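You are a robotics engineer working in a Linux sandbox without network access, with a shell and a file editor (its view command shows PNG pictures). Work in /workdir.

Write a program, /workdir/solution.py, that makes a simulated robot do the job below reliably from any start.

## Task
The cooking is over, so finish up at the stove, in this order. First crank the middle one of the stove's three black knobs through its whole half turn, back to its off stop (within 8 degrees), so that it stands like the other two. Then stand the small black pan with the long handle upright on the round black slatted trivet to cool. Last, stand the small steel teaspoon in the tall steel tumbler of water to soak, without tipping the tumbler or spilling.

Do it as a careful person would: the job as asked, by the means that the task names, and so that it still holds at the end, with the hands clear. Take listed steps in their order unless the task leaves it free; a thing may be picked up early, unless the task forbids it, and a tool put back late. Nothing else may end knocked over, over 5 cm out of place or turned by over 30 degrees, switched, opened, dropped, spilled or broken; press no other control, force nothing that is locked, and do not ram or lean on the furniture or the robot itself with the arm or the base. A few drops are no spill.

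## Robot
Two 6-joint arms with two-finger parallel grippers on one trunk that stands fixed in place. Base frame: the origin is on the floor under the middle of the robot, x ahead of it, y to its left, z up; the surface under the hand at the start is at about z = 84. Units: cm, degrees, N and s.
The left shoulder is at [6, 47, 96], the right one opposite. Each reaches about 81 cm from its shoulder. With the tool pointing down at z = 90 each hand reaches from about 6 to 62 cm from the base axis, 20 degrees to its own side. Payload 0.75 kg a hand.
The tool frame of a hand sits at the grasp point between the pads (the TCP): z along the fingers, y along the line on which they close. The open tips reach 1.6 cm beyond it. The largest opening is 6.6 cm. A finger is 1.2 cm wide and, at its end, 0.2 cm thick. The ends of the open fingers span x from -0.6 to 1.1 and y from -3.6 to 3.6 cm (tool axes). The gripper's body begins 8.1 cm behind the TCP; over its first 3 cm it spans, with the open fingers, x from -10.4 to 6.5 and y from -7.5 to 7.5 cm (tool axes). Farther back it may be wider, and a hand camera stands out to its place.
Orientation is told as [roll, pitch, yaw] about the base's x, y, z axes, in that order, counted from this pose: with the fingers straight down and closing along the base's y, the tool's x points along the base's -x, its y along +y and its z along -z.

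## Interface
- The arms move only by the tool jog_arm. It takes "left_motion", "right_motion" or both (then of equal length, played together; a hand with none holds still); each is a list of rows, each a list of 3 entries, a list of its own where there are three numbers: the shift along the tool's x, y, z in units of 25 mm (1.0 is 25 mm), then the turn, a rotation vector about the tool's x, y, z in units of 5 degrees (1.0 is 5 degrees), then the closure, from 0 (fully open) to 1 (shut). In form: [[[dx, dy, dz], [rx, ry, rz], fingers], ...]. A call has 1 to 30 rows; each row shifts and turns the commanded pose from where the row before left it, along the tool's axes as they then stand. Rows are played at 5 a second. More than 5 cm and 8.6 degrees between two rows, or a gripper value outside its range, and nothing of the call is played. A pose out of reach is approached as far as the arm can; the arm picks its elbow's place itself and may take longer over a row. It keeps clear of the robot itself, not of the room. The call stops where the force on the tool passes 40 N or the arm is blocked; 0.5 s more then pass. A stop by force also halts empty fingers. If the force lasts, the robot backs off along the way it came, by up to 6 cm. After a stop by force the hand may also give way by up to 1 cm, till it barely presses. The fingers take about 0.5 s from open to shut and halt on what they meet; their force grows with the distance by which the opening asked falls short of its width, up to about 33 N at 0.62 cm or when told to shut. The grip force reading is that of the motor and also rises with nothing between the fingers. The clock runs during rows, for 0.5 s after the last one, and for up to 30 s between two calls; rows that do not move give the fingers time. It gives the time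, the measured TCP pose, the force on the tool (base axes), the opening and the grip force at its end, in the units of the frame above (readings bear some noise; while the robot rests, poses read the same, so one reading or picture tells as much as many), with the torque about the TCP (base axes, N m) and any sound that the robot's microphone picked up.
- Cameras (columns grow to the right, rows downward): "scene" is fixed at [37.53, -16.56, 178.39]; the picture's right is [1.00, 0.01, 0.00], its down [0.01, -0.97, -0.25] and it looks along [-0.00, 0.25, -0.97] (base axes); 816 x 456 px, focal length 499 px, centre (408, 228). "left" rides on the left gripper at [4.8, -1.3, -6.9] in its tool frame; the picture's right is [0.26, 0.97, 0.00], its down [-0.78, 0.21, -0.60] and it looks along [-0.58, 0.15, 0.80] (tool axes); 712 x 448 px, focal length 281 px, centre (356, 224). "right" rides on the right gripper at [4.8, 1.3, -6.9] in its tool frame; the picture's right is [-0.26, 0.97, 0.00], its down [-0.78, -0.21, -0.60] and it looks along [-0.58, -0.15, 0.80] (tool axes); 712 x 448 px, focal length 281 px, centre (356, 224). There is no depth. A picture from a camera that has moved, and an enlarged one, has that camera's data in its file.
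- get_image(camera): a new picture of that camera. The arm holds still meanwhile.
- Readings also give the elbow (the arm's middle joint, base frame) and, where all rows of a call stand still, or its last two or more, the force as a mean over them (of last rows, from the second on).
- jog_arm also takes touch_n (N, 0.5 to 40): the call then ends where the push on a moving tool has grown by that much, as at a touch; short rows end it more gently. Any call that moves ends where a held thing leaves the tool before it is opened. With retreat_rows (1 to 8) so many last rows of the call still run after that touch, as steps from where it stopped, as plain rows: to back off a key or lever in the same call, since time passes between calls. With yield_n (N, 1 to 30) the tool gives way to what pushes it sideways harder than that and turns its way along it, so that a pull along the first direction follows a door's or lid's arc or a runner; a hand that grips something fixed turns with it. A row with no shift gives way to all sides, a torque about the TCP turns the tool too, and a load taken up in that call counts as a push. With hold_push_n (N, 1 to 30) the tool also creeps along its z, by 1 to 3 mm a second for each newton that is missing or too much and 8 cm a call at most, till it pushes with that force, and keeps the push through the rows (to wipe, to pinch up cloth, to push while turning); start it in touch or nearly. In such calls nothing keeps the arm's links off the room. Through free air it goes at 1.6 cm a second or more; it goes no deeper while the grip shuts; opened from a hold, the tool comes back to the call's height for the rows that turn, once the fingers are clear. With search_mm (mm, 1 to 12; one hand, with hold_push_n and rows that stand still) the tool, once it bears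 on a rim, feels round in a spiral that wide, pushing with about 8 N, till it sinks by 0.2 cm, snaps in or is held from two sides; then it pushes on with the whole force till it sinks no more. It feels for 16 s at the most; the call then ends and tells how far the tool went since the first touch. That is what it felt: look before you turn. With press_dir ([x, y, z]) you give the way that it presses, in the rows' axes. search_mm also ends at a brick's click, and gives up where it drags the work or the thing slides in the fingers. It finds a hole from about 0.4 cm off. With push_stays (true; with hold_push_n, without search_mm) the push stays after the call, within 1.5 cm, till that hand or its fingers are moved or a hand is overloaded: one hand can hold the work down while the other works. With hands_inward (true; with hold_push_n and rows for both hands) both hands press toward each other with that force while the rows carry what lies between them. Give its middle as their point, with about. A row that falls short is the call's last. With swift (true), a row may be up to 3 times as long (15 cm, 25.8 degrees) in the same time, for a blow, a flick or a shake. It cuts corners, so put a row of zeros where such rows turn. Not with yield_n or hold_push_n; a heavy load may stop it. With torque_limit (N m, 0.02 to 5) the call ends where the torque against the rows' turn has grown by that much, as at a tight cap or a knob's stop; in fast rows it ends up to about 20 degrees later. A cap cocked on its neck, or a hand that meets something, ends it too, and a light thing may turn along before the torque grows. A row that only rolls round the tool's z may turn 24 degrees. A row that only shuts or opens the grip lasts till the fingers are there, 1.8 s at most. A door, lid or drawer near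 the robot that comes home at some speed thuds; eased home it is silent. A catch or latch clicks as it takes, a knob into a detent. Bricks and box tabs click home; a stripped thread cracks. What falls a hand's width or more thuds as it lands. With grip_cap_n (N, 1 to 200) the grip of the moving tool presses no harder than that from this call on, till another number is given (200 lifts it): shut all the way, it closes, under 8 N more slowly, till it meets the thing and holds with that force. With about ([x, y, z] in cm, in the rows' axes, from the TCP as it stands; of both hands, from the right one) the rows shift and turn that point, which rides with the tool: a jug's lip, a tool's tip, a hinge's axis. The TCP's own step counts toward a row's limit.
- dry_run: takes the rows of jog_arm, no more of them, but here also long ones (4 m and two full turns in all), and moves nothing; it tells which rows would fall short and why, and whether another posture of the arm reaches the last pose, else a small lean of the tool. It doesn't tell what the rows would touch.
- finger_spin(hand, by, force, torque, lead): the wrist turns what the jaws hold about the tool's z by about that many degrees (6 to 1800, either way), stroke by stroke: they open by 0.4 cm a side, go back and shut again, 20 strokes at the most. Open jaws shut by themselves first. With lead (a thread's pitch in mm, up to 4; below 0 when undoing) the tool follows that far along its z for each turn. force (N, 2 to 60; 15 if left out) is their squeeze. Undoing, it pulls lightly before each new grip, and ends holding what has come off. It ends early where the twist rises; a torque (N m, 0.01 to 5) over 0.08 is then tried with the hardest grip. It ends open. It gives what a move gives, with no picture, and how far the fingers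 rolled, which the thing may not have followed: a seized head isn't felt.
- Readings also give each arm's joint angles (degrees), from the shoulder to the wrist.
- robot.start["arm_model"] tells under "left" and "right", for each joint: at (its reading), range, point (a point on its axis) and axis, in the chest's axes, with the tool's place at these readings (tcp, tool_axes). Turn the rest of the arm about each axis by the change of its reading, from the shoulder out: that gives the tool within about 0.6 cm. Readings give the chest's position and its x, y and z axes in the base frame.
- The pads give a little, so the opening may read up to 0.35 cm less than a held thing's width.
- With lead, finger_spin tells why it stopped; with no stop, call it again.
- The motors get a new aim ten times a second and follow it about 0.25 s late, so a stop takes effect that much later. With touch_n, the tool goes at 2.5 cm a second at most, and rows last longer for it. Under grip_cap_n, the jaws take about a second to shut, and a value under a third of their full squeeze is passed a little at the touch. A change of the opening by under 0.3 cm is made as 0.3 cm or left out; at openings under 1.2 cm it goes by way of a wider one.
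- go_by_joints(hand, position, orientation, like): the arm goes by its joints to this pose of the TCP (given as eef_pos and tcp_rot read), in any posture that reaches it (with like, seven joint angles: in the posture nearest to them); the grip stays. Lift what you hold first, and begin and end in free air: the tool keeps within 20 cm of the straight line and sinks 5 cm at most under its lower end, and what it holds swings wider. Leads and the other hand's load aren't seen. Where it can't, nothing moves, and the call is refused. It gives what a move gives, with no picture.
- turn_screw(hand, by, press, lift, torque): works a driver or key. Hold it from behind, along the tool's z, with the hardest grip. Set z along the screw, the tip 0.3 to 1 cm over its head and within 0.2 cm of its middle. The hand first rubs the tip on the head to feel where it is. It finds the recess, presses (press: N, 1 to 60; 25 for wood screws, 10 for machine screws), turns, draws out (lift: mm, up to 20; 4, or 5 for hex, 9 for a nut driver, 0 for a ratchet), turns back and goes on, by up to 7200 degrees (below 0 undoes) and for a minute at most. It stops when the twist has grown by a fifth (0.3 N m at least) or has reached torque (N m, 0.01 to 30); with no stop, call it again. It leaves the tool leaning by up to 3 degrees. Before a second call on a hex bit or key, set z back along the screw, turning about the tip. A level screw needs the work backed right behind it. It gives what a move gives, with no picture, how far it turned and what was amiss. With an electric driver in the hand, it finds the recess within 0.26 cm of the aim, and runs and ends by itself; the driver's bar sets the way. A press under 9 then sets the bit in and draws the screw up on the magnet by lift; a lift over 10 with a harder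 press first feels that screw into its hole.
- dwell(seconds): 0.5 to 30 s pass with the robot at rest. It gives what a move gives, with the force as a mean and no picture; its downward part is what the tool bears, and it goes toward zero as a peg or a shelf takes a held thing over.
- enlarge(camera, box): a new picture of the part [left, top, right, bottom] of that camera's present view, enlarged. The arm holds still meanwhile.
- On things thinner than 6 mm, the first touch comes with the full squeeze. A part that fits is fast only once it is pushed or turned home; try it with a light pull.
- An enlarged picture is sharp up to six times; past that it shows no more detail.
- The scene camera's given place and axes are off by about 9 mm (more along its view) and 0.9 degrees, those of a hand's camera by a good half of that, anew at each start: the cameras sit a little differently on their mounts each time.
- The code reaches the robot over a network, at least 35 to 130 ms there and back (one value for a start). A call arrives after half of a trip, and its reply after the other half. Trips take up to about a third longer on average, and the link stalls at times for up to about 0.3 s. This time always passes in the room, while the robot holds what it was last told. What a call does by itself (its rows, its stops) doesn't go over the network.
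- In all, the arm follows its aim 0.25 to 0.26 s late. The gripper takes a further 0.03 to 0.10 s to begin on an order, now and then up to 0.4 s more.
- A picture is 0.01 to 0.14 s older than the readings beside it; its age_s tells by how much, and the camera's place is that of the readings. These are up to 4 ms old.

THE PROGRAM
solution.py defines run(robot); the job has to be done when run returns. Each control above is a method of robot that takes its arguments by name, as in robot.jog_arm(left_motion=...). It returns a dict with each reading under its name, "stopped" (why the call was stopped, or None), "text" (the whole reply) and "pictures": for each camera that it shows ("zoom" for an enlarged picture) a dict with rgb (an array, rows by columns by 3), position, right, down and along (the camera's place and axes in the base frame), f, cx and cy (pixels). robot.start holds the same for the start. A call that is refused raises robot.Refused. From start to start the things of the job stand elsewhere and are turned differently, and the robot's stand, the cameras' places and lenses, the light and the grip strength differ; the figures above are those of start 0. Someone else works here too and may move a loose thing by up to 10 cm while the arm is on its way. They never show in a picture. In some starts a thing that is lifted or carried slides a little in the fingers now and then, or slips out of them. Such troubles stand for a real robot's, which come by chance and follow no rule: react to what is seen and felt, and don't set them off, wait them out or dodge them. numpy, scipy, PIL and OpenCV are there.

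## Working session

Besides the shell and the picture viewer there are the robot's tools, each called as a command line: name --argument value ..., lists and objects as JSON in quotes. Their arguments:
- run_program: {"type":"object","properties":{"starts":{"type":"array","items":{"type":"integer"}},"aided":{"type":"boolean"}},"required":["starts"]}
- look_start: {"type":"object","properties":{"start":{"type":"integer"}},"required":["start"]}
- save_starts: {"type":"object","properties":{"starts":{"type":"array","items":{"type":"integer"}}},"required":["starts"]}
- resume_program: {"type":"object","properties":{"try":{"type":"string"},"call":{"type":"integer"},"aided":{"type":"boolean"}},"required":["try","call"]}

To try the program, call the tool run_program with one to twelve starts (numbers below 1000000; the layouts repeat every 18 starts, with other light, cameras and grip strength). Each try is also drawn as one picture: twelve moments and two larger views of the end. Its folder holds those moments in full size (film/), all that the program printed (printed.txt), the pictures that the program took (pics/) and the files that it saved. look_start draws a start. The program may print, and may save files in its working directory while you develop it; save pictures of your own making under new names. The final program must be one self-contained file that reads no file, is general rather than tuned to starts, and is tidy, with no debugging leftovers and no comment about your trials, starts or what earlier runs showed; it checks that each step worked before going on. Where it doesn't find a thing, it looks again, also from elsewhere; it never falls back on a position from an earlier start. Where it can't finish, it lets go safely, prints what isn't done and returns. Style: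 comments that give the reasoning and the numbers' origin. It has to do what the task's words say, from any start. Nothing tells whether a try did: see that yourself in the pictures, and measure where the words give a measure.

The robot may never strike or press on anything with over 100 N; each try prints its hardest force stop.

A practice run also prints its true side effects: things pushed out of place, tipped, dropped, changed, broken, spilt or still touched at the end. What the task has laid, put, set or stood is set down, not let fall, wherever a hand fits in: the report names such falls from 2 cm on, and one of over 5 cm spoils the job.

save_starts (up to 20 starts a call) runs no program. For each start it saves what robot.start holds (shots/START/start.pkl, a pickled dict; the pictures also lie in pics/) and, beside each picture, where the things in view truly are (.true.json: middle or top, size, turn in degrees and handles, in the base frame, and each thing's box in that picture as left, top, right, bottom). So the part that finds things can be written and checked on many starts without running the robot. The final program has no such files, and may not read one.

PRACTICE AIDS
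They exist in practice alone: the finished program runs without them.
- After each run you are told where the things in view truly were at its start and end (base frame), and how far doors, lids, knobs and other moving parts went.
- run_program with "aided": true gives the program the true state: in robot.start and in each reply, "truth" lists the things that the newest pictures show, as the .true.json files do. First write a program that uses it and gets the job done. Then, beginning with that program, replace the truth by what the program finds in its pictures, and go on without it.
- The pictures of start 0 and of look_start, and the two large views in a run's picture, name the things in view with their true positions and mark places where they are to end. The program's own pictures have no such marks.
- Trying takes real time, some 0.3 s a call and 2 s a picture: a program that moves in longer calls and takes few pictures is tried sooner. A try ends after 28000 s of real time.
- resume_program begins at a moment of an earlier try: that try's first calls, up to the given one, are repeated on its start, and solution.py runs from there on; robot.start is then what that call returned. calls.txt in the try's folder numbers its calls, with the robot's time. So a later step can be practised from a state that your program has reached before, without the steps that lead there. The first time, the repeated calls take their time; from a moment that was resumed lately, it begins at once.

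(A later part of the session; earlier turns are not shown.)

```bash
cd /workdir && sed -n 420,800p solution.py
```

```text
        """Go by the joints, through free air; this also unwinds the wrist."""
        joints = self.joints(place, axes)
        self.sag = np.zeros(6)
        command = self.command_for(joints)
        try:
            self.take(self.robot.go_by_joints(
                hand=self.side, position=command[0].tolist(), like=np.insert(joints, 2, 0).tolist(),
                orientation=Rotation.from_matrix(command[1] @ DOWN).as_euler("xyz", degrees=True).tolist()))
        except self.robot.Refused:
            self.move(place, axes, within=2)
            return
        self.command = self.command_for(joints_for(self.side, *self.read)) if self.reading["stopped"] else command

    def set_gap(self, gap, **options):
        self.closure = float(np.clip(1 - gap / OPENING, 0, 1))
        return self.play([self.command] * 2, **options)

    def picture(self):
        """The hand camera's view, placed by the best known pose, with the fingers left out."""
        view = View(self.robot.get_image(camera=self.side)["pictures"][self.side])
        read_axes = Rotation.from_matrix(view.axes @ self.given_seat[1].T).as_matrix()
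        self.read = view.place - read_axes @ self.given_seat[0], read_axes  # a picture comes without readings
        (place, axes), seat = self.pose(), self.seat or self.given_seat
        view.place, view.axes = place + axes @ seat[0], axes @ seat[1]
        for hull in finger_hulls(self.gap):
            view.hide(place + hull @ axes.T)
        view.clear = cv2.erode(view.clear, np.ones((9, 9)))
        return view

    def find_fingers(self):
        """Measure how the camera sits from the outline of the dark, open fingers before a bright
        wall. Its given place may be over 1 cm off, which is more than a grip forgives."""
        view = View(self.robot.get_image(camera=self.side)["pictures"][self.side])
        view.place, view.axes = self.given_seat
        points, outward = [], []
        for edge, inside in finger_edges(self.gap):
            first, last = view.pixels(edge)
            normal = unit([last[1] - first[1], first[0] - last[0]])
            count = 3 + int(4 * np.linalg.norm(edge[1] - edge[0]))
            points += list(np.linspace(edge[0], edge[1], count + 2)[1:-1])
            outward += [normal * np.sign(normal @ (first - view.pixels(inside)))] * count
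        points, outward = np.array(points), np.array(outward)

        def outline(errors):  # each error is a shift and a turn of the camera, in tool axes
            return view.pixels(view.place + (points - view.place - errors[..., None, :3]) @ rotation(errors[..., 3:]))

        def contrast(pixels, width):  # in plain brightness, where no facet's edge rivals the outline
            grey = blur(view.rgb.mean(2) / np.percentile(view.rgb, 75), width / 1.5)
            return pick(grey, pixels + width * outward) - pick(grey, pixels - width * outward)

        error = climb(lambda errors, index: contrast(outline(errors), max(3, 14 * 0.85 ** index)).mean(1)
                      - 0.002 * np.square(errors[:, 3:]).sum(1), np.zeros(6), [0.7] * 6, 2000, 16)
        for reach in (9, 4):  # then each point finds its edge, and the error is fitted to those
            across = outline(error) + np.arange(-reach, reach, 0.25)[:, None, None] * outward
            steps = contrast(across, 1.2)
            edges = across[steps.argmax(0), np.arange(len(points))]
            fit = least_squares(lambda e: np.r_[np.sum((outline(e) - edges) * outward, 1), 1.2 * e[3:]],
                                error, loss="soft_l1")
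            error = fit.x
        if np.mean((np.abs(fit.fun[:-3]) < 1.5) & (steps.max(0) > 0.1)) > 0.85:
            self.seat = view.place + error[:3], rotation(error[3:]) @ view.axes

    def look(self, plan, hulls=()):
        """Take a picture and learn the true pose from the grain in it; hulls cover raised things."""
        view, (place, axes) = self.picture(), self.pose()
        clear = view.clear.copy()
        for hull in hulls:
            view.hide(hull)
        cm, degrees = 1.6, 3.2  # the scene camera's and the readings' errors together
        fix = None
        if self.last_fix is not None:  # the errors change slowly with the posture
            turned = np.linalg.norm(rotation_vector(axes.T @ self.last_fix[1]))
            way = np.linalg.norm(place - self.last_fix[0]) + turned / 4
            fix = plan.register(view, place, min(0.25 + way / 100, 0.7), min(0.6 + way / 35, 2.0))
        fix = fix or plan.register(view, place, cm, degrees)
        view.clear = clear
        if fix:
            place, axes = place + fix[0], fix[1] @ axes
            read_place, read_axes = self.read
            self.shift, self.last_fix = place - read_place, (place, axes)
            self.roll = rotation(rotation_vector(read_axes.T @ axes) * UP)
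            self.tilt = axes @ self.roll.T @ read_axes.T
        return view


# -------------------------------------------------------------------------- seeing the knobs

KNOB_HEIGHT = COUNTER + 4.9
KNOB_PITCH = 11.05                    # from one knob to the next
MARK_RADIUS, MARK_LENGTH = 1.24, 0.8  # the white mark on the front of each knob's flat wing


class Knob:
    """The middle knob: where its axis leaves the wing's front, that axis' azimuth, and the angle
    that is left to the off stop (clockwise; the mark goes from the left over the top)."""

    def __init__(self, front, azimuth, left):
        self.front, self.azimuth, self.left = front, azimuth, left


def bright_bars(view):
    """Small white bars on a dark ground: their middles and half lengths in pixels, and their light."""
    grey = np.exp(blur(view.grey, 0.6))
    ground = cv2.morphologyEx(grey, cv2.MORPH_OPEN, np.ones((11, 11)))
    light, peak = grey - ground, cv2.dilate(grey, np.ones((9, 9)))
    bright = (light > 0.45 * (peak - ground)) & (peak > 2 * ground + 15) & (view.clear > 0)
    count, labels, boxes, _ = cv2.connectedComponentsWithStats(bright.astype(np.uint8))
    bars = []
    for label in range(1, count):
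        left, top, width, height, area = boxes[label]
        if 6 <= area <= 400:
            rows, columns = np.nonzero(labels[top:top + height, left:left + width] == label)
            pixels, weights = np.column_stack([columns + left, rows + top]), light[rows + top, columns + left].clip(1)
            (narrow, wide), directions = np.linalg.eigh(np.cov(pixels.T, aweights=weights, bias=True))
            # Slim and solid, unlike letters: a bar's side squared is 12 times its variance.
            if wide > 2.5 * narrow and area > 0.7 * 12 * np.sqrt(wide * max(narrow, 0)):
                bars.append([*np.average(pixels, 0, weights), *directions[:, 1] * np.sqrt(3 * wide), weights.max()])
    return np.reshape(bars, (-1, 5))


def find_knob(view):
    """Fit the three marks in a hand camera's view; None unless all three fit.

    Black knobs on a black panel show nothing else well. The outer two marks give the row's
    place, and the middle one's step out of their line gives its angle to a degree or two.
    Glints and lettering fail on their length, direction or light.
    """
    def misfit(state, seen):
        axes = rotation(state[3] * UP) @ rotation(state[4] * X)
        pointers = np.array([-Y, rotation(-state[5] * X) @ -Y, -Y]) @ axes.T
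        middles = state[:3] + np.outer([-KNOB_PITCH, 0, KNOB_PITCH], axes[:, 1]) + MARK_RADIUS * pointers
        pixels = view.pixels(middles)
        halves = view.pixels(middles + pointers * MARK_LENGTH / 2) - pixels
        along = np.abs(np.sum(seen[:, 2:4] * halves, 1)) / np.sum(halves ** 2, 1) - 1
        across = (seen[:, 2] * halves[:, 1] - seen[:, 3] * halves[:, 0]) / np.sum(halves ** 2, 1)
        dimmer = np.log(seen[:, 4] / seen[:, 4].max())
        priors = [(state[2] - KNOB_HEIGHT) / 0.4, state[3] / 4, state[4] / 0.6]
        return np.concatenate([along / 0.15, across / 0.15, dimmer / 0.3, priors, (pixels - seen[:, :2]).ravel() / 0.6])

    bars, fits = bright_bars(view), []
    rays = np.array([view.ray(bar[:2]) for bar in bars])
    for i, j in itertools.permutations(range(len(bars)), 2):
        if not 15 < azimuth_of(rays[j]) - azimuth_of(rays[i]) < 130:
            continue
        depths = np.linalg.solve(np.column_stack([-rays[i, :2], rays[j, :2]]), [0, 2 * KNOB_PITCH])
        outer = view.place + depths[:, None] * rays[[i, j]]
        if depths.min() < 5 or np.abs(outer[:, 2] - KNOB_HEIGHT).max() > 1.8:
            continue
        front = outer.mean(0) + MARK_RADIUS * Y
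        if np.abs(misfit(np.r_[front, 0, 0, 0], bars[[i, i, j]])[[0, 2, 3, 5, 6, 8]]).max() > 4:
            continue
        for k in np.flatnonzero(np.linalg.norm(np.cross(rays, front - view.place), axis=1) < MARK_RADIUS + 1.5):
            seen = bars[[i, k, j]]
            state = min((np.r_[front, 0, 0, left] for left in range(0, 181, 20)),
                        key=lambda state: np.abs(misfit(state, seen)).sum())
            fits.append(least_squares(misfit, state, args=(seen,), x_scale=[1, 1, 1, 3, 3, 30], max_nfev=15))
    fits = sorted((fit for fit in fits if -12 < fit.x[5] < 192), key=lambda fit: fit.cost)
    if fits and fits[0].cost < 6:
        return Knob(fits[0].x[:3], fits[0].x[3], fits[0].x[5])
    return None


# ------------------------------------------------------------------------- seeing the things

def strokes(points):
    """A line through these points as short strokes: the middle and the direction of each."""
    points = np.array(points, float)
    return np.stack([(points[1:] + points[:-1]) / 2, np.diff(points, axis=0)], 1)


def ring(radius, height, count=48):
    return strokes(circle(height * UP, radius, count)[np.r_[:count, 0]])


def both_sides(profile, count):
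    """The two edges of a handle along x, from rows of (x, half width, height)."""
    along = np.linspace(profile[0][0], profile[-1][0], count + 1)
    edge = np.column_stack([np.interp(along, [row[0] for row in profile], column) for column in np.transpose(profile)])
    return np.concatenate([strokes(edge), strokes(edge * [1, -1, 1])])


# Outlines in parts, which count alike, about the point where the thing stands on the counter.
PAN_RADIUS, PAN_HEIGHT, PAN_LENGTH = 6.5, 4.3, 18.2  # the last from the bowl's middle to the handle's end
PAN = [ring(PAN_RADIUS - 0.05, PAN_HEIGHT), ring(5.65, 1.7), ring(4.3, 0.55)]  # rim, bend of the wall, floor
PAN_HANDLE = [both_sides([(7, 0.3, 4.3), (9.6, 0.3, 4.9)], 6), both_sides([(10.2, 0.7, 5.0), (17.8, 0.7, 6.1)], 14)]
TRIVET_RADIUS, TRIVET_HEIGHT = 8.95, 1.8
TRIVET = [ring(TRIVET_RADIUS, 1.3, 64), ring(8.24, 1.4, 64)]  # the edges of its hoop
TUMBLER_RADIUS, TUMBLER_HEIGHT, TUMBLER_FLOOR = 3.8, 10.4, 0.4
TUMBLER = [ring(TUMBLER_RADIUS - 0.05, TUMBLER_HEIGHT)]
# The spoon's point is where it is gripped, 3.8 cm from the handle's end: the last 3 cm lie too
# flat on the counter, and the rest of its length must reach the tumbler's floor.
SPOON_END, SPOON_MIDDLE, SPOON_BOWL, SPOON_TIP = -3.8, 3.2, 7.95, 10.2
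SPOON = [both_sides([(-3.5, 0.44, 0.15), (-1.8, 0.42, 0.2), (0, 0.36, 0.55), (3, 0.26, 1.2), (5.3, 0.22, 1.4)], 22),
         ring(1, 1.05, 32) * [2.25, 1.43, 1] + [[SPOON_BOWL, 0, 0], [0, 0, 0]],
         strokes([(-3.55, 0.42, 0.15), (SPOON_END, 0.15, 0.15),
                  (SPOON_END, -0.15, 0.15), (-3.55, -0.42, 0.15)])[[0, 1, 1, 2]]]  # handle, bowl, the handle's end

# A thing is carried 20 cm and moved 10 at most between two looks of the scene camera; and a hand
# camera sees the counter farther off so flat that any edge of the stove passes for a spoon.
SEARCH_RADIUS = 31


class Thing:
    """A thing's place and axes, and how well its outline fits there."""

    def __init__(self, place, axes=np.eye(3), fit=0.0):
        self.place, self.axes, self.fit = np.array(place, float), axes, fit
        self.pose, self.azimuth = (self.place, axes), azimuth_of(axes[:, 0])

    def at(self, points):
        return self.place + np.array(points, float) @ self.axes.T

    def carried(self, old, new):
        """Where it gets when the hand that holds it goes from the pose old to new."""
        turn = new[1] @ old[1].T
        return Thing(new[0] + turn @ (self.place - old[0]), turn @ self.axes)

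    def drum(self, radius, height):
        """Points round it, if it is round."""
        return self.at(np.vstack([circle(0 * UP, radius), circle(height * UP, radius)]))


def edge_field(grey, seen, sigma):
    """Edges as complex numbers of twice their normal's angle, so that both flanks of a line
    agree and clutter cancels. Strength saturates at a step of about a fifth in brightness."""
    grey = blur(grey, sigma)
    slope = (cv2.Sobel(grey, -1, 1, 0) + 1j * cv2.Sobel(grey, -1, 0, 1)) * sigma / 8
    field = slope ** 2 / (np.abs(slope) ** 2 + 0.04 ** 2) * cv2.erode(seen.astype(np.uint8), np.ones((5, 5)))
    return np.dstack([field.real, field.imag]).astype(np.float32)


def candidates(view, outline, azimuths, around):
    """The eight likeliest poses, from the view laid flat at the outline's height."""
    cell, height = 0.15, outline[0][:, 0, 2].mean()
    grid = plane_grid(Plan.BOX, COUNTER + height, cell)
    field = blur(edge_field(*view.sample(grid), 1.0), 1.3)[::2, ::2]
    rows, columns = field.shape[:2]
    field = np.pad(field, ((50, 50), (50, 50), (0, 0)))
    scores = np.zeros((len(azimuths), rows, columns), np.float32)
    for score, azimuth in zip(scores, azimuths):
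        for part in (part for part in outline if abs(part[:, 0, 2].mean() - height) < 1):
            for point, direction in part @ rotation(azimuth * UP).T:
                i, j = np.round(point[:2] / (2 * cell)).astype(int) + 50
                angle = np.radians(-2 * azimuth_of(direction))
                expected = np.float32([np.cos(angle), np.sin(angle)])
                score += field[i:i + rows, j:j + columns] @ expected / len(part) ** 0.5
    best, found = scores.max(0), []
    if around is not None:
        best[level_distance(grid[::2, ::2], around) > SEARCH_RADIUS] = -1e3
    for _ in range(8):
        i, j = np.unravel_index(best.argmax(), best.shape)
        found.append(Thing(grid[2 * i, 2 * j] - height * UP, rotation(azimuths[scores[:, i, j].argmax()] * UP)))
        best[max(i - 5, 0):i + 6, max(j - 5, 0):j + 6] = -1e3
    return found


def outline_fits(view, field, outline, places, axes):
    """For many poses: how well the outline's strokes lie on edges, from 0 to 1. A part that is
    more than half hidden loses by that, so that nothing is found behind the fingers."""
    turns, fits = axes.transpose(0, 2, 1), []
    for part in outline:
        points = places[:, None] + part[:, 0] @ turns
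        pixels = view.pixels(points)
        along = (view.pixels(points + 0.1 * part[:, 1] @ turns) - pixels) @ [1, 1j]
        edges, seen = (cv2.remap(image, pixels.astype(np.float32), None, cv2.INTER_LINEAR)
                       for image in (field, view.clear))
        agreement = -(edges @ [1, -1j] * along ** 2).real / (np.abs(along) ** 2 + 1e-9)
        fits.append(np.sum(agreement * seen, 1) / np.maximum(seen.sum(1), 0.45 * len(part)))
    return np.average(fits, 0, np.sqrt([len(part) for part in outline]))


def settle(view, outline, guess, shifts, turns=(0, 0, 0), pivot=(0, 0, 0)):
    """The pose near guess at which the outline fits the view best. It is sought by about so many
    cm along the thing's own axes, and by so many degrees about them at its point pivot."""
    scale = view.focal / np.linalg.norm(guess.place - view.place)  # pixels for a cm
    field = edge_field(view.grey, view.clear > 0, np.clip(scale / 14, 0.8, 2))
    reach = scale * max(*shifts, max(turns) / 8)  # a degree moves a point 7 cm out by an eighth of a cm

    def poses(changes):
        axes = guess.axes @ rotation(changes[:, 3:])
        return guess.at(changes[:, :3] + pivot) - axes @ pivot, axes

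    def score(changes, index):
        return outline_fits(view, blur(field, max(0.3 * reach * 0.65 ** index, 0.5)), outline, *poses(changes))

    places, axes = poses(climb(score, np.zeros(6), [*shifts, *turns], 500, 12)[None])
    return Thing(places[0], axes[0], outline_fits(view, field, outline, places, axes)[0])


def find(view, outline, around=None):
    """The likeliest poses on the whole counter, or only around that place; the best fit first."""
    azimuths, turn = (range(0, 360, 5), 2) if outline is SPOON else ((0,), 0)  # the others are round
    found = [settle(view, outline, guess, (0.3, 0.3, 0), (0, 0, turn))
             for guess in candidates(view, outline, azimuths, around)]
    return sorted(found, key=lambda thing: -thing.fit)


def best_of(things, least):
    return max((thing for thing in things if thing.fit > least), key=lambda thing: thing.fit, default=None)


def colourless(view, tumbler):
    """Steel and water are as grey as the counter round them. A steel bowl may have the same rim,
    but the food in it is redder: nuts by 0.3 to 0.8 in the logarithm of red over blue."""
    redness = np.log(view.rgb[..., 0] + 8) - np.log(view.rgb[..., 2] + 8)
    inside, outside = (np.median(pick(redness, view.pixels(tumbler.at(circle(height * UP, radius)))))
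                       for height, radius in ((TUMBLER_HEIGHT, 2), (0, 9)))
    return inside - outside < 0.15


def with_handle(view, pan):
    """The pan, turned to where its handle fits best: a bright steel neck, then a black grip."""
    axes = pan.axes @ rotation(np.outer(np.arange(0, 360, 0.5), UP))
    field = edge_field(view.grey, view.clear > 0, 1.0)
    fits = outline_fits(view, field, PAN_HANDLE, np.tile(pan.place, (len(axes), 1)), axes)
    neck, grip = (view.sample(pan.place + (part[:, 0] * [1, 0, 1]) @ axes.transpose(0, 2, 1))[0].mean(1)
                  for part in PAN_HANDLE)
    fits += 0.4 * np.tanh(neck - grip)
    return Thing(pan.place, axes[fits.argmax()], pan.fit)


# --------------------------------------------------------------------------- the whole kitchen

def block(*spans):
    """Points that fill a box, at most 2 cm apart."""
    return np.array(list(itertools.product(*(np.linspace(a, b, int((b - a) / 2) + 2) for a, b in spans))))


# The gripper in tool axes, as the other hand's camera shows it: a cross within the given bounds.
HAND_BODY = np.vstack([block((-2.7, 2.7), (-3.7, 3.7), (-8.1, -4.5)),     # the fingers' roots
                       block((-2.2, 2.2), (-7.5, 7.5), (-11.1, -8.1)),    # their rail
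                       block((-11.5, -4), (-2.7, 2.7), (-14, -9)),        # a housing
                       block((2, 6.5), (-2.3, 2.3), (-10.5, -8)),         # the camera
                       block((-4, 3.5), (-3.5, 3.5), (-24, -11.1))])      # the wrist
SAFE_HEIGHT = COUNTER + 21  # where the hand passes over the tumbler with the spoon in it


def hand_points(place, axes):
    return place + HAND_BODY @ axes.T


def handle_points(pan):
    return pan.at([(along, 0, 3.2 + 0.18 * along) for along in np.linspace(PAN_RADIUS, PAN_LENGTH - 0.7, 8)])


def distance_to_drum(points, foot, radius, height):
    return np.maximum(level_distance(points, foot) - radius, points[:, 2] - foot[2] - height).min()


def distance_to_tumbler(points, tumbler):
    return distance_to_drum(points, tumbler.place, TUMBLER_RADIUS, TUMBLER_HEIGHT)


def distance_to_pan(points, pan):
    return min(distance_to_drum(points, pan.place, PAN_RADIUS, PAN_HEIGHT),
               np.linalg.norm(points[:, None] - handle_points(pan), axis=2).min() - 1)


def overhead(arm, place, axes):
    """The pose high over this one, drawn toward the shoulder where the arm would get straight."""
    top = np.array([*place[:2], max(place[2], SAFE_HEIGHT)])
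    outward = unit((top - HAND * axes[:, 2] - shoulder(arm.side)) * [1, 1, 0])
    return top - 1.1 * max(0, stretch(arm.side, top - arm.shift, axes) - 56) * outward, axes


class Load:
    """A thing in a hand, kept in tool axes: as it was gripped, and as it was last seen."""

    def __init__(self, arm, thing):
        self.arm = arm
        self.gripped = self.seen = thing.carried(arm.pose(), ORIGIN)

    def update(self, thing):
        self.seen = thing.carried(self.arm.pose(), ORIGIN)

    def now(self):
        return self.seen.carried(ORIGIN, self.arm.pose())

    def unslipped(self):
        return self.gripped.carried(ORIGIN, self.arm.pose())
```

```bash
cd /workdir && sed -n 800,1160p solution.py
```

```text
    def hand_for(self, goal):
        return Thing(*ORIGIN).carried(self.seen.pose, goal.pose).pose


class Kitchen:
    """The two arms, the plan of the counter, and the things as they were last seen."""

    def __init__(self, robot):
        self.robot = robot
        self.arms = {side: Arm(robot, side) for side in SIDES}
        self.pan = self.trivet = self.tumbler = self.spoon = None
        self.last_spoon = self.backdrop = None  # the scene camera's last sure sight of the spoon, and of all else
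        self.clearing = None  # where the pan stood at first

    def nearest(self, thing):
        return min(self.arms.values(), key=lambda arm: level_distance(shoulder(arm.side), thing.place))

    def travel(self, arm, place, axes):
        """Bring an empty hand up, and by way of its joints high over this pose."""
        if arm.pose()[0][2] < SAFE_HEIGHT - 3:
            arm.move(*overhead(arm, *arm.pose()), within=2, step=3)
        arm.swing(*overhead(arm, place, axes))

    def park(self, arm):
        home = np.array([16, 20 * SIDES[arm.side], COUNTER + 24])  # before the counter, out of the scene camera's way
        if np.linalg.norm(arm.pose()[0] - home) > 5:
            self.travel(arm, home, DOWN)

    def ready(self, arm):
        """The arm, with its camera's seat measured; the bright wall is straight ahead."""
        for dip in (12, 4, 20, -4):
            if arm.seat is None:
                self.travel(arm, np.array([48, 20 * SIDES[arm.side], COUNTER + 23]), pointing(0, dip))
                arm.set_gap(OPENING)
                arm.find_fingers()
        return arm

    def hulls(self):
        """Points round each raised thing that is known."""
        hulls = [thing.drum(radius + 0.3, height) for thing, radius, height in (
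            (self.pan, PAN_RADIUS, PAN_HEIGHT), (self.trivet, TRIVET_RADIUS, TRIVET_HEIGHT),
            (self.tumbler, TUMBLER_RADIUS, TUMBLER_HEIGHT)) if thing]
        return hulls + ([self.pan.at(block((PAN_RADIUS, PAN_LENGTH), (-1, 1), (4.3, 6.5)))] if self.pan else [])

    def without_things(self, view):
        view = copy.deepcopy(view)
        for hull in self.hulls():
            view.hide(hull)
        return view

    def look(self, arm):
        return arm.look(self.plan, self.hulls())

    def search(self, view, around=None):
        """Look for the round things that are not known, each with those before it left out: the
        pan's floor is as round as the tumbler. The least fits, here and for the spoon, lie midway
        between those of the things and those of the clutter that is most like them."""
        pan = None if self.pan else best_of(find(view, PAN, around), 0.5)
        self.pan = self.pan or pan
        self.trivet = self.trivet or best_of(find(self.without_things(view), TRIVET, around), 0.3)
        if pan:
            if self.trivet and level_distance(pan.place, self.trivet.place) < TRIVET_RADIUS:  # then it stands higher
                eye = view.place - pan.at(PAN_HEIGHT * UP)
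                pan = settle(view, PAN, Thing(pan.place + eye / eye[2] * TRIVET_HEIGHT), (0.2, 0.2, 0))
            self.pan = with_handle(view, pan)
        if not self.tumbler:
            rims = find(self.without_things(view), TUMBLER, around)
            self.tumbler = best_of([rim for rim in rims if colourless(view, rim)], 0.52)

    def sight_spoon(self, scene):
        """In the lamp's glare the spoon fits no better than tongs or streaks of the grain. So all
        that stays is subtracted; until that is known, the likeliest places are enlarged."""
        view, last = self.without_things(scene), self.last_spoon
        if last:
            view.grey -= self.backdrop
            spoon = best_of(find(view, SPOON, last.place), 0.38)
        else:
            spoon = best_of([settle(close_up(self.robot, scene, guess.at(SPOON_MIDDLE * X)), SPOON, guess,
                                    (0.2, 0.2, 0), (0, 0, 1.5)) for guess in find(view, SPOON)[:5]], 0.69)
        if spoon and (spoon.fit > 0.6 or level_distance(spoon.place, last.place) < 0.5):
            view.hide(spoon.at(block((SPOON_END - 1, SPOON_TIP + 1), (-2.2, 2.2), (0, 1))))
            self.last_spoon = spoon
            self.backdrop = (scene.grey - masked_blur(scene.grey, view.clear > 0, 30)) * view.clear
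        return spoon

    def survey(self):
        """Find all things afresh with the scene camera, since anyone may have moved them."""
        for arm in self.arms.values():
            self.park(arm)
        self.pan = self.trivet = self.tumbler = None
        scene = scene_view(self.robot)
        self.search(scene)
        self.spoon = self.sight_spoon(scene)
        self.plan = Plan(self.without_things(scene))

    def need(self, *names):
        """Make sure that these things are known; missing ones are sought with the hands' cameras."""
        posts = list(itertools.product((32, 44, 24, 38, 50), (15, -15)))  # each shows the next 20 cm past the fingers
        while missing := [name for name in names if not getattr(self, name)]:
            if not posts:
                raise Trouble(f"the {missing[0]} is nowhere to be seen")
            x, y = posts.pop(0)
            arm = self.ready(self.arms["left" if y > 0 else "right"])
            self.travel(arm, np.array([x, y, SAFE_HEIGHT]), pointing(0, 72))
            arm.set_gap(OPENING)
            view = self.look(arm)
            self.search(view, view.place)
            self.spoon = self.spoon or best_of(find(self.without_things(view), SPOON, view.place), 0.69)
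            self.park(arm)
        if self.clearing is None and self.pan:
            self.clearing = self.pan.place


# ---------------------------------------------------------------------------- step 1: the knob

def knob_pose(knob, slant, phase, depth):
    """The hand before the knob: fingertips depth behind the wing's front, rolled by phase.

    slant is the fingers' azimuth off the knob's axis and their dip. The hand cannot lie along
    the axis, as that is nearer to the counter than the gripper is thick; so it turns the knob
    like a universal joint, its pads kept along a line that turns about the knob's axis.
    """
    axis, z = heading(knob.azimuth), heading(knob.azimuth + slant[0], slant[1])
    y = unit(np.cross(rotation(phase * axis) @ UP, z))
    touch = knob.front + (depth - 0.7 * z @ axis) * axis  # the pads bear about 0.7 cm behind the tips
    return touch - (TIP - 0.7) * z, np.column_stack([np.cross(y, z), y, z])


def stroke_range(arm):
    """The phases between which the pads lie within some 20 degrees of flat; beyond, they bind."""
    return (-65, 38) if arm.side == "left" else (-38, 65)


def knob_slant(arm, knob):
    """The least slant at which the arm can make a stroke, or None. At a dip of 26 the gripper's
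    body, 7.5 cm thick from 8.1 cm behind the TCP on, passes 2 cm over the counter."""
    def worst_strain(slant):
        return max(arm.strain(*knob_pose(knob, slant, phase, depth))
                   for phase, depth in itertools.product(stroke_range(arm), (-2.0, 1.9)))

    slants = itertools.product(np.arange(0, -23, -2) * SIDES[arm.side], (26, 28, 30, 33))
    best = min(slants, key=lambda slant: max(worst_strain(slant), 0.5) + np.hypot(*slant) / 20)
    return best if worst_strain(best) < 1.1 else None


def inspect_knob(kitchen, arm, knob):
    """Measure the knob from close by, where all three marks show past the open fingers."""
    arm.set_gap(OPENING)
    for back, above, azimuth in ((7.5, 4.8, -8), (10.5, 7.5, -8), (9.0, 6.0, 0), (13.0, 9.0, -14)):
        place = knob.front - back * heading(knob.azimuth) + above * UP
        arm.move(place, pointing(knob.azimuth + azimuth * SIDES[arm.side], 32), within=0.8)
        seen = find_knob(kitchen.look(arm))
        if seen and np.linalg.norm(seen.front - knob.front) < 2:
            return seen
    raise Trouble("the knobs' marks cannot be seen")


def knob_stroke(arm, knob, slant, deeper):
    """Take the wing by its faces or by its ends, whichever lies right, and turn it some way."""
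    lowest, highest = stroke_range(arm)
    first = (-knob.left - lowest) % 90 + lowest
    by_ends = round((first + knob.left) / 90) % 2 == 0
    last = min(highest, first + knob.left + 12)  # 12 degrees over the stop take up the play; the light grip gives
    # The wing is 4.1 by 1.75 cm and stands 2.2 cm out of a round boss as wide as it is long. Its
    # ends are rounded and need a deep grip. On its faces the slant puts one fingertip 0.8 cm deeper
    # than the middle, and that one has to stay before the boss and within its rim.
    gap, width, depth = (6.0, 4.1, 2.4) if by_ends else (3.4, 1.75, 1.25)
    lead = gap / 2 * abs(knob_pose(knob, slant, first, 0)[1][:, 1] @ heading(knob.azimuth))
    depth = min(depth, 3.5 - lead) + deeper  # the stove's panel is 3.8 cm behind the wing's front
    arm.set_gap(gap)
    arm.move(*knob_pose(knob, slant, first, -2.5), within=0.4)
    arm.move(*knob_pose(knob, slant, first, -0.4), within=0.3, step=0.8)
    arm.move(*knob_pose(knob, slant, first, depth), step=0.4, tries=1, free=False)
    arm.set_gap(0, grip_cap_n=14)
    if width - 0.5 < arm.gap < width + 1.1:
        for _ in range(3):  # only the wrist rolls, so that the stiff joints do not strain against the knob
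            place, axes = arm.pose()
            roll = rotation_vector(axes.T @ knob_pose(knob, slant, last, depth)[1]) * UP
            if arm.move(place, axes @ rotation(roll), step=1, tries=1, free=False):
                break
    arm.set_gap(gap)
    arm.move(arm.pose()[0] - (depth + 2.5) * heading(knob.azimuth), step=0.8, tries=1, free=False)


def turn_knob_off(kitchen):
    """Turn the knob stroke by stroke; True once its mark is seen at the off stop."""
    # Look toward the back of the counter from points along it, with the hand of that side.
    for y, ahead in ((15, 52), (-15, 52), (35, 52), (-35, 52), (12, 57), (-12, 57)):
        arm = kitchen.ready(kitchen.arms["left" if y > 0 else "right"])
        pose = np.array([ahead, y, COUNTER + (16 if y > 0 else 19)]), pointing(-10 * np.sign(y), 38)
        kitchen.travel(arm, *pose)
        arm.move(*pose, within=2)
        knob = find_knob(kitchen.look(arm))
        slant = knob and knob_slant(arm, knob)
        if slant:
            break
        kitchen.park(arm)
    else:
        raise Trouble("no knob within reach is to be seen")
    knob, misses = inspect_knob(kitchen, arm, knob), 0
    for _ in range(10):  # a half turn takes three strokes
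        if knob.left < 3:  # well within the 8 degrees allowed
            return True
        before = knob.left
        knob_stroke(arm, knob, slant, (0, -0.35, 0.25)[misses % 3])  # a grip that failed is not repeated as it was
        knob = inspect_knob(kitchen, arm, knob)
        misses = misses + 1 if knob.left > before - 4 else 0
    raise Trouble(f"the knob is still {knob.left:.0f} degrees from its stop")


# ----------------------------------------------------------------------------- step 2: the pan

PAN_GRIP = np.array([-5.9, 0, 3.0])
PAN_LEAN = 14  # of its wall, outward
PAN_CARRY = 3.4  # over the counter: clear of the trivet, and no hard fall should it slip
PAN_OFFSET = 1.8  # the handle draws the pan's weight this far from the bowl's middle


def rim_pose(pan, flip):
    """The hand astride the pan's wall, opposite the handle. Taken by that round handle, the
    heavy pan would swivel between the narrow pads."""
    return pan.at(PAN_GRIP), pan.axes @ pointing(0, 90 - PAN_LEAN, 90 * flip)


def towed(pan, tumbler):
    """The pan drawn back along its handle till that has room beside the tumbler. The pads turn
    the pan by some degrees as they shut, which swings the handle's end by centimetres."""
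    tow = np.clip(2.2 - distance_to_tumbler(handle_points(pan), tumbler), 0, 2.5)
    return Thing(pan.at(-tow * X), pan.axes)


def pan_way(pan, trivet, azimuth):
    """The pan's poses on the way to above the trivet. It turns late, when its handle is free."""
    start, end = (np.array([*place[:2], COUNTER + PAN_CARRY])
                  for place in (pan.place, trivet.place - PAN_OFFSET * heading(azimuth)))
    turn = wrapped(azimuth - pan.azimuth)
    count = int(max(level_distance(start, end) / 1.3, abs(turn) / 3.5)) + 1
    return [Thing(start + (end - start) * part, rotation((pan.azimuth + turn * part ** 2) * UP))
            for part in np.linspace(0, 1, count + 1)[1:]]


def plan_pan(kitchen):
    """The arm, its way round, and the handle's last azimuth: at best to the back, out of the way."""
    pan, tumbler, plans = kitchen.pan, kitchen.tumbler, []
    for azimuth in range(-180, 180, 20):
        way = pan_way(towed(pan, tumbler), kitchen.trivet, azimuth)
        gap = min(distance_to_tumbler(np.vstack([handle_points(pose), pose.drum(PAN_RADIUS, 4)]), tumbler)
                  for pose in way)
        for arm, flip in itertools.product(kitchen.arms.values(), (1, -1)):
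            hands = [rim_pose(pose, flip) for pose in [pan] + way[::-3]]
            room = min(distance_to_tumbler(hand_points(*hand), tumbler) for hand in hands)
            danger = 3 * max(arm.strain(*hand) for hand in hands) + max(0, 1.5 - gap) + max(0, 3 - room)
            outside = flip == SIDES[arm.side]  # the camera then has the pan's wall before its floor
            plans.append((danger + outside + abs(azimuth) / 120, danger, arm, flip, azimuth))
    _, danger, *plan = min(plans, key=lambda plan: plan[0])
    if danger > 3:
        raise Trouble("the pan cannot be reached and carried safely")
    return plan


def see_pan(kitchen, arm):
    """Find the standing pan from close by. By the trivet it may lie with one side on its edge."""
    pan, view = kitchen.pan, kitchen.look(arm)
    loose = level_distance(pan.place, kitchen.trivet.place) < TRIVET_RADIUS + PAN_RADIUS - 1
    seen = settle(view, PAN, pan, (0.6, 0.6, 0.7 * loose), (5 * loose, 5 * loose, 0), PAN_HEIGHT * UP)
    if seen.fit < 0.42 or level_distance(seen.place, pan.place) > 2:
        raise Trouble("the pan is no longer where it was seen")
    kitchen.pan = seen


def see_held_pan(kitchen, load):
    """Measure how the pan has sagged and swung about the pads. Its floor shows best now."""
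    arm = load.arm
    kitchen.pan = load.now()
    view = kitchen.look(arm)
    near, far = (settle(view, PAN[2:], load.unslipped(), (0, 0, 0), turns, PAN_GRIP)
                 for turns in ((0, 1.5, 1.5), (0, 5, 4)))
    seen = far if far.fit > near.fit + 0.1 else near  # a wide search may also catch on a reflection
    turn = rotation_vector(load.unslipped().axes.T @ seen.axes)
    if arm.gap < 0.1 or seen.fit < 0.35 or np.abs(turn).max() > 16:
        raise Trouble("the pan has slipped in the fingers")
    kitchen.pan = seen
    load.update(seen)


def take_pan(kitchen, arm, flip):
    kitchen.travel(kitchen.ready(arm), *rim_pose(kitchen.pan, flip))
    arm.set_gap(OPENING)
    for back in (9, 3.8):  # the last look is from just over the rim, since someone may move the pan
        place, axes = rim_pose(kitchen.pan, flip)
        arm.move(place - back * axes[:, 2], axes)
        see_pan(kitchen, arm)
    place, axes = rim_pose(kitchen.pan, flip)
    arm.set_gap(3)
    arm.move(place - 3.4 * axes[:, 2], axes, within=0.25, step=1)
    arm.move(place, axes, step=0.7, tries=1, free=False)
    pan = towed(kitchen.pan, kitchen.tumbler)
    slack = 1.2 if level_distance(pan.place, kitchen.pan.place) > 0 else 0  # from the inner finger to the wall
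    arm.move(pan.at(PAN_GRIP - slack * X), step=0.4, tries=1, free=False)
    arm.move(pan.at(PAN_GRIP), step=0.4, tries=1, free=False)
    arm.set_gap(0, grip_cap_n=200)
    kitchen.pan = pan
    seen = settle(kitchen.look(arm), PAN[2:], pan, (0.3, 0, 0), (0, 0, 5), PAN_GRIP)
    return Load(arm, seen if seen.fit > 0.35 else pan)


def carry_pan(kitchen, load, azimuth):
    """Bring the held pan level over the trivet, wherever that is by now."""
    arm, pan = load.arm, load.now()
    if not 0.1 < arm.gap < 1:
        raise Trouble("the fingers did not get the pan's wall")
    for height in (pan.place[2] + 1.2, COUNTER + PAN_CARRY):  # on the first centimetre the arm learns the weight
        arm.move(*load.hand_for(Thing([*pan.place[:2], height], rotation(pan.azimuth * UP))), within=0.35, step=0.6)
        see_held_pan(kitchen, load)
    for _ in range(3):
        way = pan_way(load.now(), kitchen.trivet, azimuth)
        for first in range(0, len(way), 9):
            arm.follow([load.hand_for(pose) for pose in way[first:first + 9]])
            see_held_pan(kitchen, load)
        view = scene_view(kitchen.robot)
        view.hide(kitchen.pan.drum(PAN_RADIUS + 0.3, PAN_HEIGHT))
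        trivet = best_of(find(view, TRIVET), 0.42)
        if not trivet or level_distance(trivet.place, kitchen.trivet.place) < 1:
            return
        kitchen.trivet = trivet


def let_pan_go(kitchen, load, unloaded):
    """Lower the pan onto whatever is under it, open, and draw the fingers out along its wall."""
    arm, pan = load.arm, load.now()
    floor = COUNTER + TRIVET_HEIGHT * (level_distance(pan.place, kitchen.trivet.place) < TRIVET_RADIUS + 4)
    if arm.gap > 0.1:
        place, axes = load.hand_for(Thing([*pan.place[:2], floor], rotation(pan.azimuth * UP)))
        arm.move(place, axes, step=0.4, tries=1, free=False)
        arm.sag = unloaded  # hands the weight over
        arm.move(place - 0.15 * UP, axes, step=0.4, tries=1, free=False)
    arm.sag = unloaded
    arm.set_gap(2.2)
    place, axes = arm.pose()
    arm.move(place - 5 * axes[:, 2], step=1, tries=1)


def pan_on_trivet(kitchen):
    """Whether the pan's floor (4.3 cm in radius) and the middle of its whole length (5.9 cm
    toward the handle) are well within the trivet."""
    pan, trivet = kitchen.pan, kitchen.trivet
    return level_distance(pan.place, trivet.place) < 4.2 and level_distance(pan.at(5.9 * X), trivet.place) < 5.5


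def stand_pan_on_trivet(kitchen):
    kitchen.need("tumbler")
    arm, flip, azimuth = plan_pan(kitchen)
    load = take_pan(kitchen, arm, flip)
    unloaded = arm.sag
    try:
        carry_pan(kitchen, load, azimuth)
    finally:
        let_pan_go(kitchen, load, unloaded)
```

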